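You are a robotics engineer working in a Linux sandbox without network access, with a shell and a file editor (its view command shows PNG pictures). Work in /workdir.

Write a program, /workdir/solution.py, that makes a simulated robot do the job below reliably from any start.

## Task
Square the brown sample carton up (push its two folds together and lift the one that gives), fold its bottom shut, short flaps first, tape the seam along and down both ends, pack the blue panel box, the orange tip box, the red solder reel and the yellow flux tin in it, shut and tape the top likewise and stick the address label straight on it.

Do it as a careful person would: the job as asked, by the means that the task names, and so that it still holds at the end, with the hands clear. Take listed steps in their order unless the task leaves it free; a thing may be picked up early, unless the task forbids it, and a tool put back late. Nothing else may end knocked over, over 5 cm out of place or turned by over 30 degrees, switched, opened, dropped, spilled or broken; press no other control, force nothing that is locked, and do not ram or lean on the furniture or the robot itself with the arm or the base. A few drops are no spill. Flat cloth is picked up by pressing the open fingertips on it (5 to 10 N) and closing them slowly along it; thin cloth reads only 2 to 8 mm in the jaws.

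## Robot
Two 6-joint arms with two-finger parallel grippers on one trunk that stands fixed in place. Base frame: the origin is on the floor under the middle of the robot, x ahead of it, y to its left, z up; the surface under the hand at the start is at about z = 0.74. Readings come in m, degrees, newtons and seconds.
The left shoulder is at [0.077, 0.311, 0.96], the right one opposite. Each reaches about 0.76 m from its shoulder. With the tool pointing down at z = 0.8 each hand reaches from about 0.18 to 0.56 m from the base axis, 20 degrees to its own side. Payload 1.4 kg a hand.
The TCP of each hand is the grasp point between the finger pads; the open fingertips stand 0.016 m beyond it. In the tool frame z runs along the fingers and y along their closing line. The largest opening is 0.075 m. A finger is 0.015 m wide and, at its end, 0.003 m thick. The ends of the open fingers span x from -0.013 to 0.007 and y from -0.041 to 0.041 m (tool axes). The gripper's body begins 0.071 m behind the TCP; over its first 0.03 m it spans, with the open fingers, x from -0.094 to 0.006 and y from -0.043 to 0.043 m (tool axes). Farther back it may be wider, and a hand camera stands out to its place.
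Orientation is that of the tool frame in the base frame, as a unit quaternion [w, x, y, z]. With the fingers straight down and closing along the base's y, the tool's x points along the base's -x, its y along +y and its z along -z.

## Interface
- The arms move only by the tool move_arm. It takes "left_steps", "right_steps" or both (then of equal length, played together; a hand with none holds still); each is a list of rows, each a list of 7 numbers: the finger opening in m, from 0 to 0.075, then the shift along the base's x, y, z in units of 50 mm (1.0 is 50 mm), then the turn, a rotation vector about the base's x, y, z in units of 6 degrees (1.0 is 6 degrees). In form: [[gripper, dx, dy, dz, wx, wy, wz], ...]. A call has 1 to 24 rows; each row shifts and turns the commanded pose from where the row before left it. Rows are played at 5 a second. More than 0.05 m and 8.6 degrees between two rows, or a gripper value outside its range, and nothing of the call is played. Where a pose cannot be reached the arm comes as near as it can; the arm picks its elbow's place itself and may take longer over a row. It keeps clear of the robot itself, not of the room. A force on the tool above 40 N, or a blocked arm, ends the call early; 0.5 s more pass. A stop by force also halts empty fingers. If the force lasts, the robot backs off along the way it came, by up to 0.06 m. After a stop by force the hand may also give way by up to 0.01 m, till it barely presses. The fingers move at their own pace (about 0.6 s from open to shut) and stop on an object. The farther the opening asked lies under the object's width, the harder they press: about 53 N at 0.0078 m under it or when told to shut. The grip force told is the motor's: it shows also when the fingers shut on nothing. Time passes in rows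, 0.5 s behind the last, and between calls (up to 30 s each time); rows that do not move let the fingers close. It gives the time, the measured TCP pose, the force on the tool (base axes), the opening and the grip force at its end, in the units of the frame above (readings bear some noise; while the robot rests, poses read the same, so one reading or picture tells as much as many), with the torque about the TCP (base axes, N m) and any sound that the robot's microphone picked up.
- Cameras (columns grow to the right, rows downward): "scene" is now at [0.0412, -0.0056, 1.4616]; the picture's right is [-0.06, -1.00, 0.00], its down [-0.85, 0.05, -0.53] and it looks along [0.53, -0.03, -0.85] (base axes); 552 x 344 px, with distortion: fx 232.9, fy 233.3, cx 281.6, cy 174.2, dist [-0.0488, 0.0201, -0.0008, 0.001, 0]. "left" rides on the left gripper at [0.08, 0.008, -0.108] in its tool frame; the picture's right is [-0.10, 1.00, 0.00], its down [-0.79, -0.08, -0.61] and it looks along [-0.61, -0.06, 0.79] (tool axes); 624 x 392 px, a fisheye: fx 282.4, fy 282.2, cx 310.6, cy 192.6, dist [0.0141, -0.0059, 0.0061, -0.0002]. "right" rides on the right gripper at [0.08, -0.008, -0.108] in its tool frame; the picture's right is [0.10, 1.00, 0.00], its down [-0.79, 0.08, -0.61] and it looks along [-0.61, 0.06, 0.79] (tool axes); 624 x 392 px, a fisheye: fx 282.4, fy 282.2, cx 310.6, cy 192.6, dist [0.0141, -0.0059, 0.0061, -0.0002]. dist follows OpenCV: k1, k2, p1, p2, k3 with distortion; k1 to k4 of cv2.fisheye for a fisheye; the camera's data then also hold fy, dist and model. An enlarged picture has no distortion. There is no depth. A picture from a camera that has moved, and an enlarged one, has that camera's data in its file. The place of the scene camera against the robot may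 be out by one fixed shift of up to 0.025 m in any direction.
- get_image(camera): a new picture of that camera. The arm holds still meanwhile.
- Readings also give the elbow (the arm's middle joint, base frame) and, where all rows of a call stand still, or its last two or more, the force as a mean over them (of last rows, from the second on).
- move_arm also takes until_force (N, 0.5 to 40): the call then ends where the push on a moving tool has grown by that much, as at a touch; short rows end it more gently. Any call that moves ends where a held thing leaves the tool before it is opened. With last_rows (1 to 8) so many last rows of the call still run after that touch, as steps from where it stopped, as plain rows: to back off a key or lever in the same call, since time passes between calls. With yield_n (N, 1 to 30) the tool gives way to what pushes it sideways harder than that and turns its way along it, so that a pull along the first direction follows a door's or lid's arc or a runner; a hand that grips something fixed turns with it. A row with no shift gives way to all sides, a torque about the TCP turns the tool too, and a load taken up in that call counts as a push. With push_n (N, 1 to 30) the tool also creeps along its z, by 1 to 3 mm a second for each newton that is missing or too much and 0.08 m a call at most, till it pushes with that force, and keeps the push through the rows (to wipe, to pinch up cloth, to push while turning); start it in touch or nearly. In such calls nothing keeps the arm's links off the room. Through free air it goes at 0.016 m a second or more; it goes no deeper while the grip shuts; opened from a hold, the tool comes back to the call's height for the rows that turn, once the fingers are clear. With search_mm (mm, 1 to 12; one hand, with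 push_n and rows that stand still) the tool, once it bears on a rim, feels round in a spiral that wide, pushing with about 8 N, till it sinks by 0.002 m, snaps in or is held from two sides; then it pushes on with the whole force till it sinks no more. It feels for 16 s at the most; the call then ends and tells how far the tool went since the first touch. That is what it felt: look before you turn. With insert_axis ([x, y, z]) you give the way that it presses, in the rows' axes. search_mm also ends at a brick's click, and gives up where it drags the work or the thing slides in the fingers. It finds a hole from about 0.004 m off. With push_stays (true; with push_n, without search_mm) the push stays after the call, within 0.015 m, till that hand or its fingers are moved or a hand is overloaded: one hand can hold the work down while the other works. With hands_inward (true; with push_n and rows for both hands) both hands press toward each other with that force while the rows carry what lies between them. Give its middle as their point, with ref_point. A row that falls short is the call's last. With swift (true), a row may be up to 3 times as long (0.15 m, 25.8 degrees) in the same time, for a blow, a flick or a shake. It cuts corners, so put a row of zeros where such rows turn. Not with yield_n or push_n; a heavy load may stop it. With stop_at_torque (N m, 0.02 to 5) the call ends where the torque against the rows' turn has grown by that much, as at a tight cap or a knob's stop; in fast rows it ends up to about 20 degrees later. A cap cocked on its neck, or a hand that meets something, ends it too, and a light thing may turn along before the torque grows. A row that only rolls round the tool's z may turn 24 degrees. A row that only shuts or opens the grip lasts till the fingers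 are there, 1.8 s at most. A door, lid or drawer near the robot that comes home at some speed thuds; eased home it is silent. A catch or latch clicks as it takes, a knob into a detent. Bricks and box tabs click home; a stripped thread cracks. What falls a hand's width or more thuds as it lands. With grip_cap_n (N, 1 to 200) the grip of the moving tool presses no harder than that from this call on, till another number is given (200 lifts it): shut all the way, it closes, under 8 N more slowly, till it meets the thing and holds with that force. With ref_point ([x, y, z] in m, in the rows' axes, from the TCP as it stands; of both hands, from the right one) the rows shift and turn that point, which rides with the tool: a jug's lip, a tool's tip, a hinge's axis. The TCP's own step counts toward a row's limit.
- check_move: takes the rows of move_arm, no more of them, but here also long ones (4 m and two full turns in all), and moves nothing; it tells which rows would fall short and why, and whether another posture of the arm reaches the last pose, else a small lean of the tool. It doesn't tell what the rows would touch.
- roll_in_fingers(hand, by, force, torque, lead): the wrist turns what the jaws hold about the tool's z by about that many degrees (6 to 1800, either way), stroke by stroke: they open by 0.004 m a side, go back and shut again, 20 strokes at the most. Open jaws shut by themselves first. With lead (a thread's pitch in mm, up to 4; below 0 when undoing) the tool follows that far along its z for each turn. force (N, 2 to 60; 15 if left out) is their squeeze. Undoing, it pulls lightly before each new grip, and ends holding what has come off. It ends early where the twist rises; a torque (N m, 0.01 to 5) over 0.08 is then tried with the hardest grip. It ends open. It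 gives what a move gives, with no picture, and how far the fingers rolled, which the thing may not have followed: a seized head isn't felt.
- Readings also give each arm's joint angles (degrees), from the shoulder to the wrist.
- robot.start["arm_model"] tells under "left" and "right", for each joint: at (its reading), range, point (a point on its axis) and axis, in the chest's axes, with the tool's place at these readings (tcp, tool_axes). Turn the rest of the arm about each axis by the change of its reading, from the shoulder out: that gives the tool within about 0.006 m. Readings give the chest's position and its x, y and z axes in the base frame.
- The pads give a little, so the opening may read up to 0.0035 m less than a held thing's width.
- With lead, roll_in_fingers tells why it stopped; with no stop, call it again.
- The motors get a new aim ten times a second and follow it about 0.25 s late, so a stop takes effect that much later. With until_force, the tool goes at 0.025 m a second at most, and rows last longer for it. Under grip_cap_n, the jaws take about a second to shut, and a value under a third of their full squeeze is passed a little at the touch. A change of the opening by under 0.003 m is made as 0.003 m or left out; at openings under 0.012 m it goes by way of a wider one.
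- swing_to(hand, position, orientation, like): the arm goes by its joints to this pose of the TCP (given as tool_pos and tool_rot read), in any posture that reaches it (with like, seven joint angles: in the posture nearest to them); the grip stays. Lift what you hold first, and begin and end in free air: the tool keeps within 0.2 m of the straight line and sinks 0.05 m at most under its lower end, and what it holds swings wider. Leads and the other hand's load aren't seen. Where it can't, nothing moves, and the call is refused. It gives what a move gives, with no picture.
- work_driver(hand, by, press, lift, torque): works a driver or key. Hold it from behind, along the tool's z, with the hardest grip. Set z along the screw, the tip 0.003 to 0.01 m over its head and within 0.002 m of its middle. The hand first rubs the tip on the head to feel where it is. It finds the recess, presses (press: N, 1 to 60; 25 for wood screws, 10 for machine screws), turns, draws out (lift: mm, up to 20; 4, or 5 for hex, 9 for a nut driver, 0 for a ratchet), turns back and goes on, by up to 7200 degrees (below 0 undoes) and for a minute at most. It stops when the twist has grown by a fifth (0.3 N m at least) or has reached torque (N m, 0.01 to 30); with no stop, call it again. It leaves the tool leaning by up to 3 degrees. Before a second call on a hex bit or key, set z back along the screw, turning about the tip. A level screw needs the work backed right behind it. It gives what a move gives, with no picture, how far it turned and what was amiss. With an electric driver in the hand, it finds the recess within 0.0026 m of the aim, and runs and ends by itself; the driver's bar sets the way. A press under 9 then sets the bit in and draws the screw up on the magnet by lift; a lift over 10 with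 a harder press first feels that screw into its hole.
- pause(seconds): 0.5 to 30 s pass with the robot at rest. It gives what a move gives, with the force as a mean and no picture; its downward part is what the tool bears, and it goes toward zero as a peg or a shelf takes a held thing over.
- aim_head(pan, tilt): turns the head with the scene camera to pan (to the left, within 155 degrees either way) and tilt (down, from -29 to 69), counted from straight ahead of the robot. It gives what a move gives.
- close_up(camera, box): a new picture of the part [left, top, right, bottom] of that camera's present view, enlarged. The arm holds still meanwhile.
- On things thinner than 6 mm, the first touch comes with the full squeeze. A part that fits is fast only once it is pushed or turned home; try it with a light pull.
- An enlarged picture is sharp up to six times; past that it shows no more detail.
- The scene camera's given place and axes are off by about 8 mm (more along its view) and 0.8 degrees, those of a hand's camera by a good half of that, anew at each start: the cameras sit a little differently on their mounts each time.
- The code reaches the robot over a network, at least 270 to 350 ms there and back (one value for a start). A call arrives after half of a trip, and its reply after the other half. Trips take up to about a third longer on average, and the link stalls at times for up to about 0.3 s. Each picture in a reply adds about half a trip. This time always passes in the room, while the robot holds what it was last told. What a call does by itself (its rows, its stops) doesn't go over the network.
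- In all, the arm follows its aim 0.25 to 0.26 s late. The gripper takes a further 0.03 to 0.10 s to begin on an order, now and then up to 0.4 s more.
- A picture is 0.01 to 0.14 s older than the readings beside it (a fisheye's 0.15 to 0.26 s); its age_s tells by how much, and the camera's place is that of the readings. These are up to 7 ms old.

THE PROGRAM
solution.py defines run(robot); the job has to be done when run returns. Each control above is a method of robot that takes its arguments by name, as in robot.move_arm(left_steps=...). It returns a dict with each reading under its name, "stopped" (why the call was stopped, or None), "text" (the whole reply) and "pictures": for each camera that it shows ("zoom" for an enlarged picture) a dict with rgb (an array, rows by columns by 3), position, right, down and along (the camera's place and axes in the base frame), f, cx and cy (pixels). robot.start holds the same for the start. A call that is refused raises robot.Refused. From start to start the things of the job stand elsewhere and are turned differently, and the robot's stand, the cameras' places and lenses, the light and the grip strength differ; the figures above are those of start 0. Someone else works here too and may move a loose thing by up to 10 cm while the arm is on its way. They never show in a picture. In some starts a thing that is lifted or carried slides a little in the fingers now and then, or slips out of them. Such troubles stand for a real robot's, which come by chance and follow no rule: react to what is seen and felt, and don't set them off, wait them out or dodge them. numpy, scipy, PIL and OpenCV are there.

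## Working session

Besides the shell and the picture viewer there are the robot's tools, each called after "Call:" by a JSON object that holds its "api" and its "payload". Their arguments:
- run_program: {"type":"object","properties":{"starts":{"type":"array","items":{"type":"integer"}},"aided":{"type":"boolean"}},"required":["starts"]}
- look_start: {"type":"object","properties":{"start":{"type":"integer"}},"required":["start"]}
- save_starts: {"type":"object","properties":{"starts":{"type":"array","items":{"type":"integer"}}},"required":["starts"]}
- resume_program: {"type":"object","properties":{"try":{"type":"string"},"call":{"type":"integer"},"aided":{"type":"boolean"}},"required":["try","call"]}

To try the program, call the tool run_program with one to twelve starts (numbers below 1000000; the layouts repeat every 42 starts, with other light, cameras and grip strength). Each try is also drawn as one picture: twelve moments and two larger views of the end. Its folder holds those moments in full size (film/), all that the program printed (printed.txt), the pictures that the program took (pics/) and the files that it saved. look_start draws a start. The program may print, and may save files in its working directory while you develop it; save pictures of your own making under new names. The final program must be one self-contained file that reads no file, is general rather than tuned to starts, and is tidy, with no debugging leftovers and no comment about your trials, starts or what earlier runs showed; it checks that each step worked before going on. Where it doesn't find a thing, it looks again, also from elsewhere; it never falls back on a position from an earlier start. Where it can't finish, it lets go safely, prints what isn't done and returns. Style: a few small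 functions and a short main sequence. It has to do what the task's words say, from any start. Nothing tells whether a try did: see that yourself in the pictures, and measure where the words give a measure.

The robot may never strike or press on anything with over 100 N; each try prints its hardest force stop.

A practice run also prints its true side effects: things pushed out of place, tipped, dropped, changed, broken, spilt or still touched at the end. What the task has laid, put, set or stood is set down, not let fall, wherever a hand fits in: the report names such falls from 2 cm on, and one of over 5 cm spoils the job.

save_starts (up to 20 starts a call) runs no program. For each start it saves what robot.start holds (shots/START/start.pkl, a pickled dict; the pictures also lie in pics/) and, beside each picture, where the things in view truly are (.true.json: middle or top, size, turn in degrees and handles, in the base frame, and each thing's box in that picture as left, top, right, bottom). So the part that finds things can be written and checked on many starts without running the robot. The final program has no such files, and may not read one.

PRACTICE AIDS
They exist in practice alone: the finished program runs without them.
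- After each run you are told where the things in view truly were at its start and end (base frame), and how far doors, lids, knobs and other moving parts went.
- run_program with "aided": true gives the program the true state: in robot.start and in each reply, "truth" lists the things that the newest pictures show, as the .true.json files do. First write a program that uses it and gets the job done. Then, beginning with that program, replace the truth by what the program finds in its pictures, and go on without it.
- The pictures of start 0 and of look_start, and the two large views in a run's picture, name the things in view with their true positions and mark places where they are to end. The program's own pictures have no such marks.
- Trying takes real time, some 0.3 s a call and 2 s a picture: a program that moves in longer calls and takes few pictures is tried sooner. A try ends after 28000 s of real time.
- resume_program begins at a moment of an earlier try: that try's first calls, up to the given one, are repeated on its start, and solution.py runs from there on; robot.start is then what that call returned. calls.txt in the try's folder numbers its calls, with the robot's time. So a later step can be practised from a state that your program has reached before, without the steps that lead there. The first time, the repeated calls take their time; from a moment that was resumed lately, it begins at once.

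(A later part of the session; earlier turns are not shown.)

```bash
cd /workdir; cat src/a_geom.py src/b_arms.py
```

```text
"""Squares up, tapes, packs and labels the sample carton with two arms.

Lengths are in metres and angles in degrees, in the robot's base frame.
"""
from contextlib import suppress
from itertools import product
from typing import NamedTuple

import cv2
import numpy as np
from scipy.optimize import least_squares
from scipy.stats import theilslopes


# ---------------------------------------------------------------- geometry

X, Y, Z = np.eye(3)
NONE = np.zeros(3)
SIDE = {'left': 1, 'right': -1}
OTHER = {'left': 'right', 'right': 'left'}
TABLE = .74


class Trouble(Exception):
    """A step could not be done."""


def vec(*values):
    return np.array(values, float)


def norm(v):
    return float(np.linalg.norm(v))


def unit(v):
    return v / norm(v)


def sin(angle):
    return np.sin(np.radians(angle))


def cos(angle):
    return np.cos(np.radians(angle))


def wrap(angle, period=360):
    return (angle + period / 2) % period - period / 2


def heading(angle):
    return vec(cos(angle), sin(angle), 0)


def angle_of(x, y):
    return np.degrees(np.arctan2(y, x))


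def rot(axis, angle):
    return cv2.Rodrigues(unit(axis) * np.radians(angle))[0]


def rotvec(matrix):
    return cv2.Rodrigues(np.ascontiguousarray(matrix))[0].ravel()


def from_quaternion(q):
    return cv2.Rodrigues(2 * np.arctan2(norm(q[1:]), q[0]) * unit(vec(*q[1:]) + 1e-12))[0]


def to_quaternion(matrix):
    turn = rotvec(matrix) + 1e-12
    return [float(np.cos(norm(turn) / 2)), *map(float, unit(turn) * np.sin(norm(turn) / 2))]


def frame(z, x):
    """Axes with this z, and an x as near to the given one as can be."""
    z = unit(z)
    x = unit(x - z * (x @ z))
    return np.column_stack([x, np.cross(z, x), z])


def leaning(x, tilt=0, toward=None, lean=0):
    """A tool that points down, its camera on side x; the tip is tilted away from x, and leant toward a side."""
    axes = rot(np.cross(Z, x), tilt) @ frame(-Z, x)
    return axes if toward is None else rot(np.cross(toward, Z), lean) @ axes


class Box(NamedTuple):
    middle: np.ndarray
    half: np.ndarray
    axes: np.ndarray = np.eye(3)

    def corners(self):
        signs = np.array([[i, j, k] for i in (-1, 1) for j in (-1, 1) for k in (-1, 1)])
        return self.middle + (signs * self.half) @ self.axes.T

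    def gap(self, balls):
        """Distance from the box of each ball (x, y, z, radius); below 0 where they overlap."""
        out = np.abs((balls[..., :3] - self.middle) @ self.axes) - self.half
        return np.linalg.norm(np.maximum(out, 0), axis=-1) + np.minimum(out.max(-1), 0) - balls[..., 3]


def beads(a, b, radius, count):
    return np.c_[np.linspace(a, b, count), np.broadcast_to(radius, count)]


def placed(balls, origin, axes):
    centres = np.einsum('...ij,nj->...ni', axes, balls[:, :3]) + origin[..., None, :]
    return np.concatenate([centres, np.broadcast_to(balls[:, 3:], (*centres.shape[:-1], 1))], -1)


# ---------------------------------------------------------------- the arms' build

LOW = vec(-148, -88, 16, -88, 2, -118)
HIGH = vec(173, 118, 175, 88, 178, 118)
STIFFNESS = vec(80, 80, 80, 10, 10, 10)         # N m per radian
FRICTION = vec(1, 1, 1, .15, .15, .15)          # N m
TIP = vec(0, 0, .016)                           # the fingertips, in the tool's frame
TRUNK = [Box(vec(0, 0, .8), vec(.155, .43, .105)), Box(vec(0, 0, 1.25), vec(.05, .05, .35))]


class Aim(NamedTuple):
    """Where a point that rides with the tool is to be, the force that it is to press with, and the drag to expect."""
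    point: np.ndarray
    axes: np.ndarray
    grip: float = 0.
    at: np.ndarray = TIP
    push: np.ndarray = NONE
    drag: np.ndarray = NONE

    @property
    def tcp(self):
        return self.point - self.axes @ self.at

    def moved(self, shift):
        return self._replace(point=self.point + shift)

    def pressing(self, push, drag=NONE):
        return self._replace(push=push, drag=drag)

    def opened(self, grip):
        return self._replace(grip=grip)


class Hold(NamedTuple):
    """The TCP and the tool's axes in the frame of a gripped thing."""
    tcp: np.ndarray
    axes: np.ndarray

    def aim(self, point, axes, at, grip=0.):
        """Puts the thing's own point `at` on the point, with the thing turned to these axes."""
        return Aim(point, axes @ self.axes, grip, (at - self.tcp) @ self.axes)

    def load(self, balls):
        return placed(balls, -self.tcp @ self.axes, self.axes.T)


def touching(point, axes, toward):
    """Shut fingertips with that corner on the point which is foremost in this direction."""
    return Aim(point, axes, 0., TIP + vec(.007, .003, 0) * np.clip(3 * toward @ axes, -1, 1))


def outward(hand, point):
    """The level direction from the hand's shoulder to the point."""
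    return unit((point - vec(.06, .3 * SIDE[hand], 0)) * vec(1, 1, 0))


def spin(axis, angles):
    """Rotations about the axis with this index, for an array of angles."""
    i, j = (axis + 1) % 3, (axis + 2) % 3
    out = np.zeros((*np.shape(angles), 3, 3))
    out[..., axis, axis] = 1
    out[..., i, i] = out[..., j, j] = cos(angles)
    out[..., j, i] = sin(angles)
    out[..., i, j] = -out[..., j, i]
    return out


def forward(hand, q):
    """TCP, tool axes, and the points that outline the links, at joint angles q."""
    s = SIDE[hand]
    axes = spin(2, -s * q[..., 0])
    shoulder = vec(.06, .3 * s, .96) + .02 * axes[..., 0]
    axes = axes @ spin(1, q[..., 1])
    elbow = shoulder + .264 * axes[..., 2]
    fore = axes @ spin(1, q[..., 2] - 90)
    pitch = elbow + fore @ vec(.245, 0, .06)
    axes = fore @ spin(1, q[..., 3])
    wrist = pitch + .074 * axes[..., 0]
    outline = shoulder, elbow, elbow + .05 * fore[..., 2], pitch, wrist, wrist + .04 * axes[..., 2]
    axes = axes @ spin(2, s * (q[..., 4] - 90)) @ spin(0, -s * q[..., 5])
    return wrist + axes @ vec(.1663, 0, -.044), axes @ np.array([Z, Y, -X]), outline


def inverse(hand, tcp, axes):
    """Joint angles for poses, whether in their range or not; the arm is stretched where it is too far."""
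    s = SIDE[hand]
    wrist = tcp - axes @ vec(.044, 0, .1663) - vec(.06, .3 * s, .96)
    yaw = angle_of(wrist[..., 0], wrist[..., 1])
    axes = spin(2, -yaw) @ axes
    side = np.degrees(np.arcsin(np.clip(axes[..., 1, 2], -1, 1)))
    pitch = wrap(angle_of(axes[..., 0, 2], -axes[..., 2, 2]) - 90) + 90
    rest = spin(2, -side) @ spin(1, -pitch) @ axes
    roll = angle_of(rest[..., 1, 1], rest[..., 2, 1])
    out, up = np.hypot(wrist[..., 0], wrist[..., 1]) - .02 - .074 * cos(pitch), wrist[..., 2] + .074 * sin(pitch)
    reach = np.hypot(out, up)
    bend = np.arccos(np.clip((.264 ** 2 + reach ** 2 - .245 ** 2 - .06 ** 2) / (.528 * reach), -1, 1))
    upper = angle_of(up, out) - np.degrees(bend)
    lower = angle_of(out - .264 * sin(upper), .264 * cos(upper) - up) + angle_of(.245, .06)
    return np.stack([-s * yaw, upper, wrap(lower - upper) + 90, wrap(pitch - lower), 90 + s * side, -s * roll], -1)


def joints(hand, aim):
    return inverse(hand, aim.tcp, aim.axes)


def jacobian(hand, q, at):
    tcp, axes, _ = forward(hand, q + np.vstack([np.zeros(6), .01 * np.eye(6)]))
    points = tcp + axes @ at
    turns = (axes[1:] @ axes[0].T)[:, (2, 0, 1), (1, 2, 0)]
    return np.c_[points[1:] - points[0], turns].T / np.radians(.01)


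def hand_balls(width):
    """The gripper and its camera as balls, in the tool's frame."""
    parts = [beads((-.044, 0, -.11), (-.044, 0, -.166), .04, 3), beads((0, 0, -.135), (.07, 0, -.128), .01, 4),
             vec(.091, 0, -.122, .02)]
    thick = np.linspace(.003, .013, 7)
    for s in (1, -1):
        y = s * width / 2
        parts += [beads((.004, y + s * .002, .013), (-.005, y + s * .013, -.06), thick, 7),
                  beads((-.005, y + s * .002, .013), (-.08, y + s * .013, -.06), thick, 7),
                  beads((-.012, s * .025, -.088), (-.076, s * .025, -.088), .02, 4)]
    return np.vstack(parts)


def arm_balls(hand, q, tool_balls):
    """An arm with the balls that ride on its tool, at joint angles q."""
    tcp, axes, (shoulder, elbow, crook, pitch, wrist, motor) = forward(hand, q)
    centres = np.concatenate([np.linspace(shoulder, elbow, 6, axis=-2)[..., 2:, :],
                              np.linspace(crook, pitch, 7, axis=-2), np.stack([wrist, motor], -2)], -2)
    links = np.concatenate([centres, np.full((*centres.shape[:-1], 1), .046)], -1)
    return np.concatenate([links, placed(tool_balls, tcp, axes)], -2)


def comfort(hand, aims, obstacles, load=None):
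    """For each aim, 1 where the arm has ample room there and in its joints, and about 0 where it has none."""
    q = inverse(hand, np.array([aim.tcp for aim in aims]), np.array([aim.axes for aim in aims]))
    tool = hand_balls(aims[0].grip)
    need = np.minimum(.2 * (TIP[2] - tool[:, 2]), .022)
    if load is not None:
        tool, need = np.vstack([tool, load]), np.r_[need, np.full(len(load), .012)]
    balls = arm_balls(hand, q, tool)
    need = np.r_[np.full(balls.shape[1] - len(need), .03), need]
    room = np.min([(box.gap(balls) + .004) / (need + .004) for box in obstacles + TRUNK], (0, 2))
    return np.minimum(np.minimum(room, 1), np.minimum(q - LOW, HIGH - q).min(-1) / 14)


def easiest(hand, way, obstacles, *ranges, load=None):
    """The style for which way(hand, *style), a list of aims, is most comfortable, and its score.

    A style has one value from each range, whose first values are preferred.
    """
    styles = list(product(*ranges))
    aims = [aim for style in styles for aim in way(hand, *style)]
    scores = comfort(hand, aims, obstacles, load).reshape(len(styles), -1).min(1)
    scores -= .03 * np.sum(list(product(*(range(len(values)) for values in ranges))), 1)
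    return styles[scores.argmax()], scores.max()


def either(way, obstacles, *ranges, hands=SIDE, load=None):
    """The easiest way of any one hand as stages ({hand: aim}), and its score."""
    best = {hand: easiest(hand, way, obstacles, *ranges, load=load) for hand in hands}
    hand = max(best, key=lambda hand: best[hand][1])
    return [{hand: aim} for aim in way(hand, *best[hand][0])], best[hand][1]


def together(way, obstacles, *ranges):
    """The easiest ways of both hands as stages ({hand: aim}), the worse score, and their styles."""
    styles, scores = zip(*(easiest(hand, way, obstacles, *ranges) for hand in SIDE))
    ways = [way(hand, *style) for hand, style in zip(SIDE, styles)]
    return [dict(zip(SIDE, aims)) for aims in zip(*ways)], min(scores), dict(zip(SIDE, styles))


# ---------------------------------------------------------------- moving the arms

MOST_LEAD = vec(7, 7, 7, 25, 25, 12)
MOST_LAG = .105                                         # farther behind its command, an arm counts as blocked


class Arms:
    """Moves the soft arms: by checked ways through free air, and with feedback where they touch."""

    def __init__(self, robot):
        self.robot = robot
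        self.reading = robot.start
        self.sent = {hand: (*self.pose(hand), min(.075, self.width(hand))) for hand in SIDE}
        self.lead = {hand: np.zeros(6) for hand in SIDE}       # how far the joints' commands run ahead
        self.aim = {}
        self.load = {}                                         # balls of what a hand holds
        self.unsure = set()                                    # hands whose commanded pose a stop has changed
        self.sounds = ''
        self.random = np.random.default_rng(0)

    def call(self, name, **arguments):
        reply = getattr(self.robot, name)(**arguments)
        if 't' in reply:
            self.reading = reply
            self.sounds += ''.join(line for line in reply['text'].split('\n') if line.startswith('heard'))
        return reply

    def pose(self, hand):
        return vec(*self.reading[hand + '_tool_pos']), from_quaternion(self.reading[hand + '_tool_rot'])

    def point(self, hand, at=TIP):
        tcp, axes = self.pose(hand)
        return tcp + axes @ at

    def width(self, hand):
        return self.reading[hand + '_gripper_width']

    def play(self, paths, step, **options):
        """Runs each hand through its list of (tcp, axes, opening); False if that was cut short."""
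        rows, poses = {hand: [] for hand in paths}, {hand: [] for hand in paths}
        last = {hand: self.sent[hand] for hand in paths}
        for stage in zip(*paths.values()):
            stage = dict(zip(paths, stage))
            moves = {hand: (to[0] - last[hand][0], rotvec(to[1] @ last[hand][1].T)) for hand, to in stage.items()}
            count = max(max(norm(shift), norm(turn) * .3) for shift, turn in moves.values()) // step + 1
            for hand, (shift, turn) in moves.items():
                tcp, axes, grip = last[hand]
                for part in np.arange(1, count + 1) / count:
                    opening = float(np.clip(grip + part * (stage[hand][2] - grip), 0, .075))
                    rows[hand].append([opening, *map(float, np.r_[shift / .05, np.degrees(turn) / 6] / count)])
                    poses[hand].append((tcp + part * shift, cv2.Rodrigues(part * turn)[0] @ axes, opening))
            last = stage
        for first in range(0, len(rows[hand]), 24):
            reply = self.call('move_arm', **{h + '_steps': rows[h][first:first + 24] for h in paths}, **options)
            stopped = reply['stopped'] or 'out of reach' in reply['text']
            for hand in paths:
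                end = poses[hand][:first + 24][-1]
                self.sent[hand] = (*self.pose(hand), end[2]) if stopped else end
            if stopped:
                self.unsure |= set(paths)
                return False
        return True

    def command(self, hand, aim):
        """The pose to ask for so that the hand comes to its aim and presses there."""
        q = joints(hand, aim)
        jac = jacobian(hand, q, aim.at)[:3]
        strain = jac.T @ (aim.push + aim.drag) / STIFFNESS
        strain = np.degrees(strain) / max(1, norm(jac @ strain) / MOST_LAG)
        return (*forward(hand, np.clip(q + self.lead[hand] + strain, LOW + .5, HIGH - .5))[:2], aim.grip)

    def glide(self, *stages, step=.015, **options):
        """Straight from one stage ({hand: aim}) to the next, without feedback."""
        self.aim.update(stages[-1])
        return self.play({hand: [self.command(hand, stage[hand]) for stage in stages] for hand in stages[0]},
                         step, **options)

    def correct(self, hand, aim, limit):
        """Adds to the lead what the hand lags behind its aim, except along its push. Returns that lag."""
        tcp, axes = self.pose(hand)
        lag = shift = aim.point - tcp - axes @ aim.at
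        jac = jacobian(hand, joints(hand, aim), aim.at)
        if aim.push.any():
            along = unit(aim.push)
            spring = along @ np.linalg.inv(jac[:3] / STIFFNESS @ jac[:3].T)
            shift = lag - along * (spring @ lag) / (spring @ along)
            lag = lag - along * (lag @ along)
        lead = self.lead[hand] + .8 * np.degrees(np.linalg.solve(jac, np.r_[shift, rotvec(aim.axes @ axes.T)]))
        force = np.linalg.lstsq(jac[:3].T / FRICTION[:, None], STIFFNESS * np.radians(lead) / FRICTION, rcond=None)[0]
        self.lead[hand] = lead / max(1, norm(force) / limit, *np.abs(lead) / MOST_LEAD)
        return norm(lag)

    def follow(self, *stages, within=.004, limit=14, tries=3, step=.012, most=1.):
        """From stage to stage with feedback, straining by `limit` newtons at most.

        False as soon as a hand is stopped, or stays farther than `most` from its aim.
        """
        for stage in stages:
            for _ in range(tries):
                if not self.glide(stage, step=step):
                    return False
                lag = max(self.correct(hand, aim, limit) for hand, aim in stage.items())
                if lag < within:
                    break
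            if lag > most:
                return False
        return True

    def feel(self, hand, aim):
        """Presses at the aim, and returns the shift along the push from there to where the hand comes to rest."""
        if not self.follow({hand: aim}, within=.003, limit=9, tries=1):
            raise Trouble('the %s arm was stopped' % hand)
        return unit(aim.push) * ((self.point(hand, aim.at) - aim.point) @ unit(aim.push))

    def shove(self, hand, aim, shift):
        """Pushes on from the aim, harder while nothing gives, till the hand has made this shift."""
        aim, along = aim.moved(self.feel(hand, aim)), unit(shift)
        push, gone = aim.push, 0.
        while gone < norm(shift) - .004 and norm(push) < 19:
            if not self.glide({hand: aim.moved((gone + .008) * along).pressing(push)}):
                break
            before, gone = gone, (self.point(hand, aim.at) - aim.point) @ along
            push = push + 1.5 * unit(push) * (gone - before < .004)

    def grip(self, hand, width, **options):
        self.aim[hand] = self.aim[hand].opened(width)
        self.play({hand: [(*self.sent[hand][:2], width)]}, 1, **options)

    def let_go(self, hand, width, back=.06):
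        """Eases off where the hand is, opens it, and draws it back along its fingers."""
        tcp, axes = self.pose(hand)
        self.lead[hand] = np.zeros(6)
        self.glide({hand: Aim(tcp, axes, self.aim[hand].grip, NONE)})
        self.grip(hand, width)
        self.glide({hand: self.aim[hand].moved(-back * axes[:, 2])})

    def withdraw(self, *hands, back=.09):
        """Eases off and draws the hands back along their fingers, all at once."""
        here = {hand: Aim(*self.pose(hand), self.aim[hand].grip, NONE) for hand in hands}
        self.lead.update({hand: np.zeros(6) for hand in hands})
        self.glide(here, {hand: aim.moved(-back * aim.axes[:, 2]) for hand, aim in here.items()})

    def stroke(self, *stages, step=.008):
        """Glides through the stages, and draws back if that is cut short."""
        done = self.glide(*stages, step=step)
        if not done:
            self.withdraw(*stages[0])
        return done

    def wait(self, seconds):
        self.call('pause', seconds=seconds)

    def tool_balls(self, hand, width):
        return np.vstack([hand_balls(width), *([self.load[hand]] if hand in self.load else [])])

    def apart(self, hand, q, width):
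        """The gap to the other arm, at each of the joint angles q."""
        other = OTHER[hand]
        balls = arm_balls(hand, q, self.tool_balls(hand, width))[..., None, :]
        still = arm_balls(other, inverse(other, *self.pose(other)), self.tool_balls(other, self.width(other)))
        return (np.linalg.norm(balls[..., :3] - still[:, :3], axis=-1) - balls[..., 3] - still[:, 3]).min((-1, -2))

    def clearance(self, hand, q, width, obstacles):
        """The least gap to the obstacles, the trunk and the other arm, at each of the joint angles q."""
        balls = arm_balls(hand, q, self.tool_balls(hand, width))
        return np.min([self.apart(hand, q, width), *(box.gap(balls).min(-1) for box in obstacles + TRUNK)], 0)

    def plan(self, hand, aim, obstacles):
        """A short way in joint angles that keeps off everything, or None."""
        start, goal = inverse(hand, *self.pose(hand)), joints(hand, aim)
        width = max(aim.grip, self.width(hand))
        ends = self.clearance(hand, np.array([start, goal]), width, obstacles) - .004

        def route(vias):
            nodes = [start, *vias, goal]
            return np.vstack([np.linspace(a, b, int(np.abs((b - a) * vec(1, 1, 1, .6, .6, .4)).max() / 2.5) + 2)[1:]
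                              for a, b in zip(nodes, nodes[1:])])

        def free(way, margin):
            run = np.linalg.norm(np.diff(forward(hand, way)[0], axis=0, prepend=self.pose(hand)[0][None]), axis=1).cumsum()
            need = np.minimum(margin, np.minimum(ends[0] + run / 6, ends[1] + (run[-1] - run) / 6))
            return all((self.clearance(hand, way[part], width, obstacles) > need[part]).all()
                       for part in (slice(2, None, 5), slice(None)))

        if free(route([]), .035):
            return route([])
        for margin, spread in ((.035, 12), (.03, 25), (.015, 15), (.015, 40)):
            tries = [np.clip(start + np.outer(np.sort(self.random.random(count)), goal - start)
                             + self.random.normal(0, spread, (count, 6)) - vec(0, spread / 2, 0, 0, 0, 0),
                             LOW + 5, HIGH - 5) for count in (1, 2) * 100]
            for way in sorted(map(route, tries), key=len):
                if free(way, margin):
                    return way
        return None

    def travel(self, hand, aim, obstacles):
        """Takes one hand through free air to its aim."""
        for _ in range(3):
            way = self.plan(hand, aim, obstacles)
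            if way is None:
                raise Trouble('no free way for the %s arm' % hand)
            self.lead[hand], self.aim[hand] = np.zeros(6), aim
            tcps, axes, _ = forward(hand, np.clip(way[::-2][::-1], LOW + .5, HIGH - .5))
            if self.play({hand: [(*pose, aim.grip) for pose in zip(tcps, axes)]}, .04):
                return self.settle(hand)
        raise Trouble('the %s arm was stopped on its way' % hand)

    def settle(self, hand):
        """After a stop, tells the robot afresh which pose is commanded."""
        if hand in self.unsure:
            tcp, axes, _ = self.sent[hand]
            try:
                self.call('swing_to', hand=hand, position=list(map(float, tcp)), orientation=to_quaternion(axes),
                          like=self.reading[hand + '_joint angles'])
                self.unsure.discard(hand)
            except self.robot.Refused:
                pass
```

```bash
cd /workdir; cat src/c_see.py src/d_things.py
```

```text
# ---------------------------------------------------------------- seeing

# log(red / green) and log(blue / green), counted from the table's
HUES = {'table': (0, 0), 'blue': (-.12, .25), 'sheen': (.14, .1), 'grey': (.23, -.25), 'card': (.45, -.59),
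        'tape': (.62, -.83), 'orange': (.78, -.96), 'red': (1.1, -.36), 'pink': (.6, -.22), 'yellow': (.36, -1.3)}
COLOURS = [*HUES, 'dark', 'white']
FINGERS = np.array([(x, s * y, z) for s in (1, -1) for x, y, z in
                    ((.007, .003, .016), (-.008, .003, .016), (.007, .023, -.05), (-.07, .023, -.05))])


def logs(picture):
    return np.log(cv2.GaussianBlur(picture['rgb'].astype(np.float32), (0, 0), .8) + 8)


def table_colour(picture):
    """The commonest bluish colour."""
    light = logs(picture)
    blueness = light[..., 2] - light[..., 0]
    return np.median(light[blueness > .75 * np.percentile(blueness, 93)], 0)


class View:
    """A picture sorted into colours, with its camera corrected by `fix` (a shift and a turn)."""

    def __init__(self, picture, table, fix=np.zeros(6)):
        self.picture = picture
        self.correct(fix)
        self.matrix = np.array([[picture['f'], 0, picture['cx']], [0, picture.get('fy', picture['f']), picture['cy']],
                                [0, 0, 1]])
        self.dist = vec(*picture.get('dist', np.zeros(5)))
        self.fisheye = picture.get('model') == 'fisheye'
        self.cover = 0.                                 # how many pixels speak for the last fit
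        light = logs(picture) - table
        self.hue = light[..., (0, 2)] - light[..., 1:2]
        self.colour = np.argmin([((self.hue - centre) ** 2).sum(-1) for centre in HUES.values()], 0)
        grey = self.colour == COLOURS.index('grey')
        self.colour[grey & (light[..., 1] < -.05)] = COLOURS.index('dark')
        self.colour[grey & (light[..., 1] > .3)] = COLOURS.index('white')

    def correct(self, fix):
        self.origin = self.picture['position'] + fix[:3]
        self.axes = cv2.Rodrigues(fix[3:])[0] @ np.column_stack([self.picture[k] for k in ('right', 'down', 'along')])

    def project(self, points):
        local = (points - self.origin) @ self.axes
        flat = local[..., :2] / np.maximum(local[..., 2:], .01)
        radius, k = np.linalg.norm(flat, axis=-1, keepdims=True) + 1e-9, self.dist
        if self.fisheye:
            flat = flat / radius * np.arctan(radius) * np.polyval([*k[::-1], 1], np.arctan(radius) ** 2)
        else:
            flat = flat * (1 + k[0] * radius ** 2 + k[1] * radius ** 4)
        return flat * np.diag(self.matrix)[:2] + self.matrix[:2, 2]

    def on_level(self, pixels, z):
        """Where the pixels' rays meet the height z."""
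        undistort = cv2.fisheye.undistortPoints if self.fisheye else cv2.undistortPoints
        flat = undistort(np.reshape(pixels, (-1, 1, 2)).astype(float), self.matrix, self.dist)[:, 0]
        rays = np.c_[flat, np.ones(len(flat))] @ self.axes.T
        return self.origin + rays * (z - self.origin[2]) / rays[:, 2:]

    def has(self, colours):
        return np.isin(self.colour, [COLOURS.index(name) for name in colours.split()])

    def draw(self, solids):
        """The mask of convex solids, each given by its corners."""
        mask = np.zeros(self.colour.shape, np.uint8)
        for corners in solids:
            pixels = np.clip(self.project(corners) * 16, -1e6, 1e6).astype(np.int32)
            cv2.fillConvexPoly(mask, cv2.convexHull(pixels), 1, shift=4)
        return mask

    def share(self, solids, colours, outside=()):
        """How much of the solids' outline has these colours."""
        mask = self.draw(solids) > self.draw(outside)
        return self.has(colours)[mask].mean() if mask.any() else 0.

    def misfit(self, looks, outside):
        """The bare table inside the outline and the thing's colours just around it, against its colours inside."""
        inside = self.draw([solid for _, solids in looks for solid in solids])
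        around = cv2.dilate(inside, np.ones((int(inside.sum() ** .5 / 3) | 1,) * 2)) > inside | self.draw(outside)
        colours = set(' '.join(colours for colours, _ in looks).split())
        own = self.has(' '.join(colours - {'dark', 'grey', 'white'} or colours - {'dark'} or colours))
        return (self.has('table')[inside > 0].sum() + own[around].sum()) / (own[inside > 0].sum() + 1)

    def hue_at(self, points):
        return cv2.mean(self.hue, self.draw([Box(point, np.full(3, .003)).corners() for point in points]))[:2] * vec(1, 1)

    def blobs(self, colours, z, outside=()):
        """The patches of these colours as points at height z, the largest first."""
        mask = cv2.morphologyEx((self.has(colours) > self.draw(outside)).astype(np.uint8), cv2.MORPH_OPEN, np.ones((2, 2)))
        count, labels, stats, _ = cv2.connectedComponentsWithStats(mask)
        order = 1 + np.argsort(-stats[1:, cv2.CC_STAT_AREA])
        return [self.on_level(np.argwhere(labels == i)[:, ::-1], z) for i in order[:8] if stats[i, cv2.CC_STAT_AREA] > 8]

    def edge_turn(self, colours, middle, along, out):
        """How far the outline of these colours is turned against the level edge from middle - along to middle + along."""
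        places, offsets = np.linspace(-1, 1, 41), np.arange(-.014, .014, .0005)
        pixels = self.project(middle + places[:, None, None] * along + offsets[:, None] * out).astype(np.float32)
        own = cv2.remap(self.has(colours).astype(np.float32), pixels, None, cv2.INTER_LINEAR)
        reach = offsets[np.cumsum(own - .3, 1).argmax(1)]
        seen = abs(reach) < .012
        if seen.sum() > 15:
            return np.degrees(theilslopes(reach[seen], places[seen])[0]) / np.cross(along, out)[2]

    def fit(self, looks, guesses, moves, outside=()):
        """The values for which looks(values), a list of (colours, solids), covers its colours best."""
        other = np.where(self.has('table'), -1, -.2)
        worth = {colours: np.where(self.has(colours) > self.draw(outside), 1, other).astype(np.float32)
                 for colours, _ in looks(guesses[0])}

        def score(values):
            total, covered = 0., np.zeros(self.colour.shape, np.uint8)
            for colours, solids in looks(values):
                mask = cv2.subtract(self.draw(solids), covered)
                total += cv2.mean(worth[colours], mask)[0] * cv2.countNonZero(mask)
                covered |= mask
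            return total

        def climb(values, sizes):
            best, start, most = score(values), values, 36 * np.abs(moves).max(0)
            for size in sizes:
                before = None
                while before != best:
                    before = best
                    for move in np.vstack([moves, -moves]) * size:
                        while (abs(values + move - start) <= most).all() and (tried := score(values + move)) > best:
                            best, values = tried, values + move
            return values, best

        guesses = sorted((vec(*guess) for guess in guesses), key=score)[-4:]
        rough, _ = max((climb(guess, (4, 2)) for guess in guesses), key=lambda found: found[1])
        values, self.cover = climb(rough, (1, .5, .25))
        return values

    def fingertip(self, tcp, axes, reach):
        """The pixel of the shut fingers' tip, within `reach` of where it should be, and how well the wedge fits."""
        tip = tcp + axes @ TIP
        pixel = self.project(tip)
        scale = self.matrix[0, 0] / ((tip - self.origin) @ self.axes[:, 2])
        half, room = int(.022 * scale), int(reach * scale)
        edge = 2 * (half + room)
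        column, row = np.clip(np.round(pixel), 0, np.array(self.colour.shape[::-1])).astype(int) + edge
        wedge = np.pad(self.draw([tcp + FINGERS @ axes.T]), edge)[row - half:row + half + 1, column - half:column + half + 1]
        ring = cv2.dilate(wedge, np.ones((half // 2 * 2 + 1,) * 2)) - wedge
        template = (wedge / max(wedge.sum(), 1) - ring / max(ring.sum(), 1)).astype(np.float32)
        dark = np.pad(self.has('dark').astype(np.float32), edge, constant_values=.5)
        half += room
        match = cv2.matchTemplate(dark[row - half:row + half + 1, column - half:column + half + 1], template, cv2.TM_CCORR)
        _, quality, _, place = cv2.minMaxLoc(match)
        return pixel + place - room, quality


def camera_fix(sightings):
    """The scene camera's shift and turn that put the fingertips, each a (view, tcp, axes), where they are seen."""
    fix = np.zeros(6)
    for reach in (.055, .015):
        found = [(view, tcp + axes @ TIP, *view.fingertip(tcp, axes, reach)) for view, tcp, axes in sightings]
        found = [entry for entry in found if entry[3] > .6]

        def misses(fix):
            for view, *_ in sightings:
                view.correct(fix)
            return np.array([(view.project(tip) - pixel) / view.matrix[0, 0] * norm(tip - view.origin)
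                             for view, tip, pixel, _ in found]).ravel()

        prior = vec(.02, .02, .02, .012, .012, .012)
        fix = least_squares(lambda fix: np.r_[misses(fix) / .003, fix / prior], fix, loss='soft_l1', x_scale=prior).x
        agreeing = (np.linalg.norm(misses(fix).reshape(-1, 2), axis=1) < .01).sum()
    return fix, agreeing


# ---------------------------------------------------------------- the things

LENGTH, WIDTH, HEIGHT, FLAP = .227, .157, .1, .075      # the carton's outside
BOTTOM_UP, UPRIGHT = .171, .1                           # the height of its upper creases
CARTON, GUN, FEEDER = 'carton', 'tape gun', 'label feeder'


class Spot(NamedTuple):
    """Where a thing stands on the table, how it is turned, and how far the carton's creases are bent."""
    x: float
    y: float
    yaw: float
    bend: float = 0.

    @property
    def axes(self):
        return spin(2, self.yaw)

    def at(self, x=0., y=0., z=0.):
        return vec(self.x, self.y, TABLE) + self.axes @ vec(x, y, z)

    def shifted(self, x=0., y=0., turn=0.):
        return Spot(*self.at(x, y)[:2], self.yaw + turn, self.bend)

    def toward(self, other, part):
        return Spot(*(vec(*self) + part * (vec(*other) - self)))

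    def apart(self, other):
        """How far a point a hand's width from the middle is from its place in the other spot."""
        return norm(self.at() - other.at()) + .1 * abs(np.radians(self.yaw - other.yaw))

    def box(self, x, y, z):
        """The box over these three ranges of the thing's own axes."""
        low, high = np.transpose([x, y, z])
        return Box(self.at(*(low + high) / 2), (high - low) / 2, self.axes)

    def block(self, length, width, height):
        return self.box((-length / 2, length / 2), (-width / 2, width / 2), (0, height))

    def drum(self, radius, heights, x=0., y=0.):
        rim = spin(2, np.arange(0, 360, 20))[..., 0] * radius
        return np.vstack([self.at(x, y, z) + rim for z in heights])


class Item(NamedTuple):
    colour: str
    size: tuple
    period: int             # the turn after which it looks the same; 0 if it is round
    bends = ()              # bends to try, from the least to the most, if it has creases

    def boxes(self, spot):
        return [spot.block(*self.size)]

    def looks(self, spot):
        solid = spot.block(*self.size).corners() if self.period else spot.drum(self.size[0] / 2, (0, self.size[2]))
        return [(self.colour, [solid])]


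class Gun(NamedTuple):
    """x runs from the handle to the roller. It lies on its side, unless a fall has left it rolled about x."""
    roll: int = 0
    colour, size, period, bends = 'red', (.3, .125, .055), 360, ()

    def pose(self, spot):
        """Where the gun's own origin and axes are."""
        pitch, height = {90: (-6.7, .046), -90: (-20.6, .049)}.get(self.roll, (0, .029))
        axes = spot.axes @ spin(1, pitch) @ spin(0, self.roll)
        return spot.at(z=height) - .029 * axes[:, 2], axes

    def boxes(self, spot):
        origin, axes = self.pose(spot)
        return [Box(origin + axes @ np.mean(ranges, 1), np.ptp(ranges, 1) / 2, axes) for ranges in (
            ((-.154, -.02), (-.03, -.004), (0, .045)), ((-.018, .092), (-.035, .05), (0, .058)),
            ((-.005, .08), (-.048, .063), (0, .058)), ((.08, .154), (-.063, -.02), (0, .055)))]

    def looks(self, spot):
        origin, axes = self.pose(spot)
        own, front = Spot(0, 0, 0), axes[:, 2] @ (1.46 * Z - origin) > 0
        band = np.array([own.at(x, y, z) for x, y in ((.13, -.0555), (.086, .032)) for z in (.005, .053)])
        plate = np.array([own.at(x, y) for x, y in ((-.035, -.035), (-.035, .024), (.064, .028), (.141, -.042))])
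        parts = [
            ('white grey', [plate] * (not front)),
            ('red', [own.box((-.1535, -.03), (-.028, -.006), (.014, .044)).corners(), own.drum(.034, (.055 * front,), .037, .0075)]),
            ('dark', [own.drum(.0125, (.054 * front,), .141, -.05)]),
            ('tape orange', [own.drum(.055, (.005, .053), .037, .0075), own.drum(.0125, (.005, .053), .141, -.05), band])]
        return [(colours, [origin + (solid - own.at()) @ axes.T for solid in solids]) for colours, solids in parts]


class Feeder(NamedTuple):
    """The label hangs over its edge toward -y."""
    loaded: bool = True
    colour, size, period, bends = 'dark', (.12, .118, .075), 360, ()

    def boxes(self, spot):
        return [spot.block(*self.size), spot.box((-.031, .031), (-.083, 0), (.07, .076))]

    def looks(self, spot):
        return [('white', [spot.box((-.031, .031), (-.083, .017), (.074, .075)).corners()])] * self.loaded + [
            ('dark', [spot.box((-.059, .059), (-.05, .059), (0, .075)).corners()])]


class Flat:
    """The carton as it comes; the fold that gives is toward +x, and the bottom flaps are toward -y."""
    colour, size, period, bends = 'card', (.372, .246, .008), 180, ()

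    def boxes(self, spot):
        return [spot.block(*self.size)]

    def looks(self, spot):
        return [('card', [spot.block(*self.size).corners()])]


class Tube:
    """The opened carton on its side; bend is the angle of its short walls to the table."""
    colour, size, period, bends = 'card', (.33, .246, .157), 180, (2, 45, 90, 120)

    def boxes(self, spot):
        shift, height = .152 * cos(spot.bend), .152 * sin(spot.bend) + .005
        return [spot.box((part * shift - .114 + min(0, shift / 3), part * shift + .114 + max(0, shift / 3)),
                         (-.123, .123), (part * height, (part + 1 / 3) * height)) for part in (0, 1 / 3, 2 / 3)]

    def looks(self, spot):
        floor = spot.block(LENGTH, .246, .004 + .004 * cos(spot.bend)).corners()
        return [('card', [np.vstack([floor, floor + spot.axes @ vec(cos(spot.bend), 0, sin(spot.bend)) * .153])])]


class Sleeve:
    """The opened carton on its end, with no flap folded; bend is the angle between its walls."""
    colour, size, period, bends, rim = 'card', (.3, .2, .246), 180, (25, 60, 90, 125), BOTTOM_UP

    def boxes(self, spot):
        short, long = spot.shifted(turn=spot.bend), spot
        return [Box(spot.at(z=.123) + s * apart * across.axes[:, 0], vec(half, .002, .123), wall.axes)
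                for wall, half, across, apart in ((short, WIDTH / 2, long, .112), (long, LENGTH / 2, short, .0765))
                for s in (1, -1)]

    def looks(self, spot):
        return [(self.colour, [box.corners() for box in self.boxes(spot)])]


class Standing(NamedTuple):
    """The squared carton, x along its seam; bend is how far the pair of flaps being worked on is folded in."""
    rim: float              # the height of the upper creases
    pair: str
    colour, size, period, bends = 'card tape', (.3, .2, .24), 180, (-60, 0, 50, 95)

    def boxes(self, spot):
        short, long = (spot.bend, 0) if self.pair == 'short' else (90, spot.bend)
        flaps = []
        for turn, half, across, angle in ((0, .112, .072, short), (180, .112, .072, short),
                                          (90, .0765, .11, long), (270, .0765, .11, long)):
            axes = spin(2, spot.yaw + turn) @ spin(1, -angle)
            flaps.append(Box(spot.shifted(turn=turn).at(half, 0, self.rim) + axes[:, 2] * FLAP / 2,
                             vec(.002, across, FLAP / 2), axes))
        return [spot.block(LENGTH, WIDTH, self.rim), *flaps]

    def looks(self, spot):
        return [(self.colour, [box.corners() for box in self.boxes(spot)])]


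ITEMS = {'blue panel box': Item('blue sheen', (.08, .046, .038), 180),
         'orange tip box': Item('orange tape', (.1, .032, .024), 180),
         'red solder reel': Item('red pink', (.052, .052, .032), 0),
         'yellow flux tin': Item('yellow', (.048, .048, .03), 0)}
```

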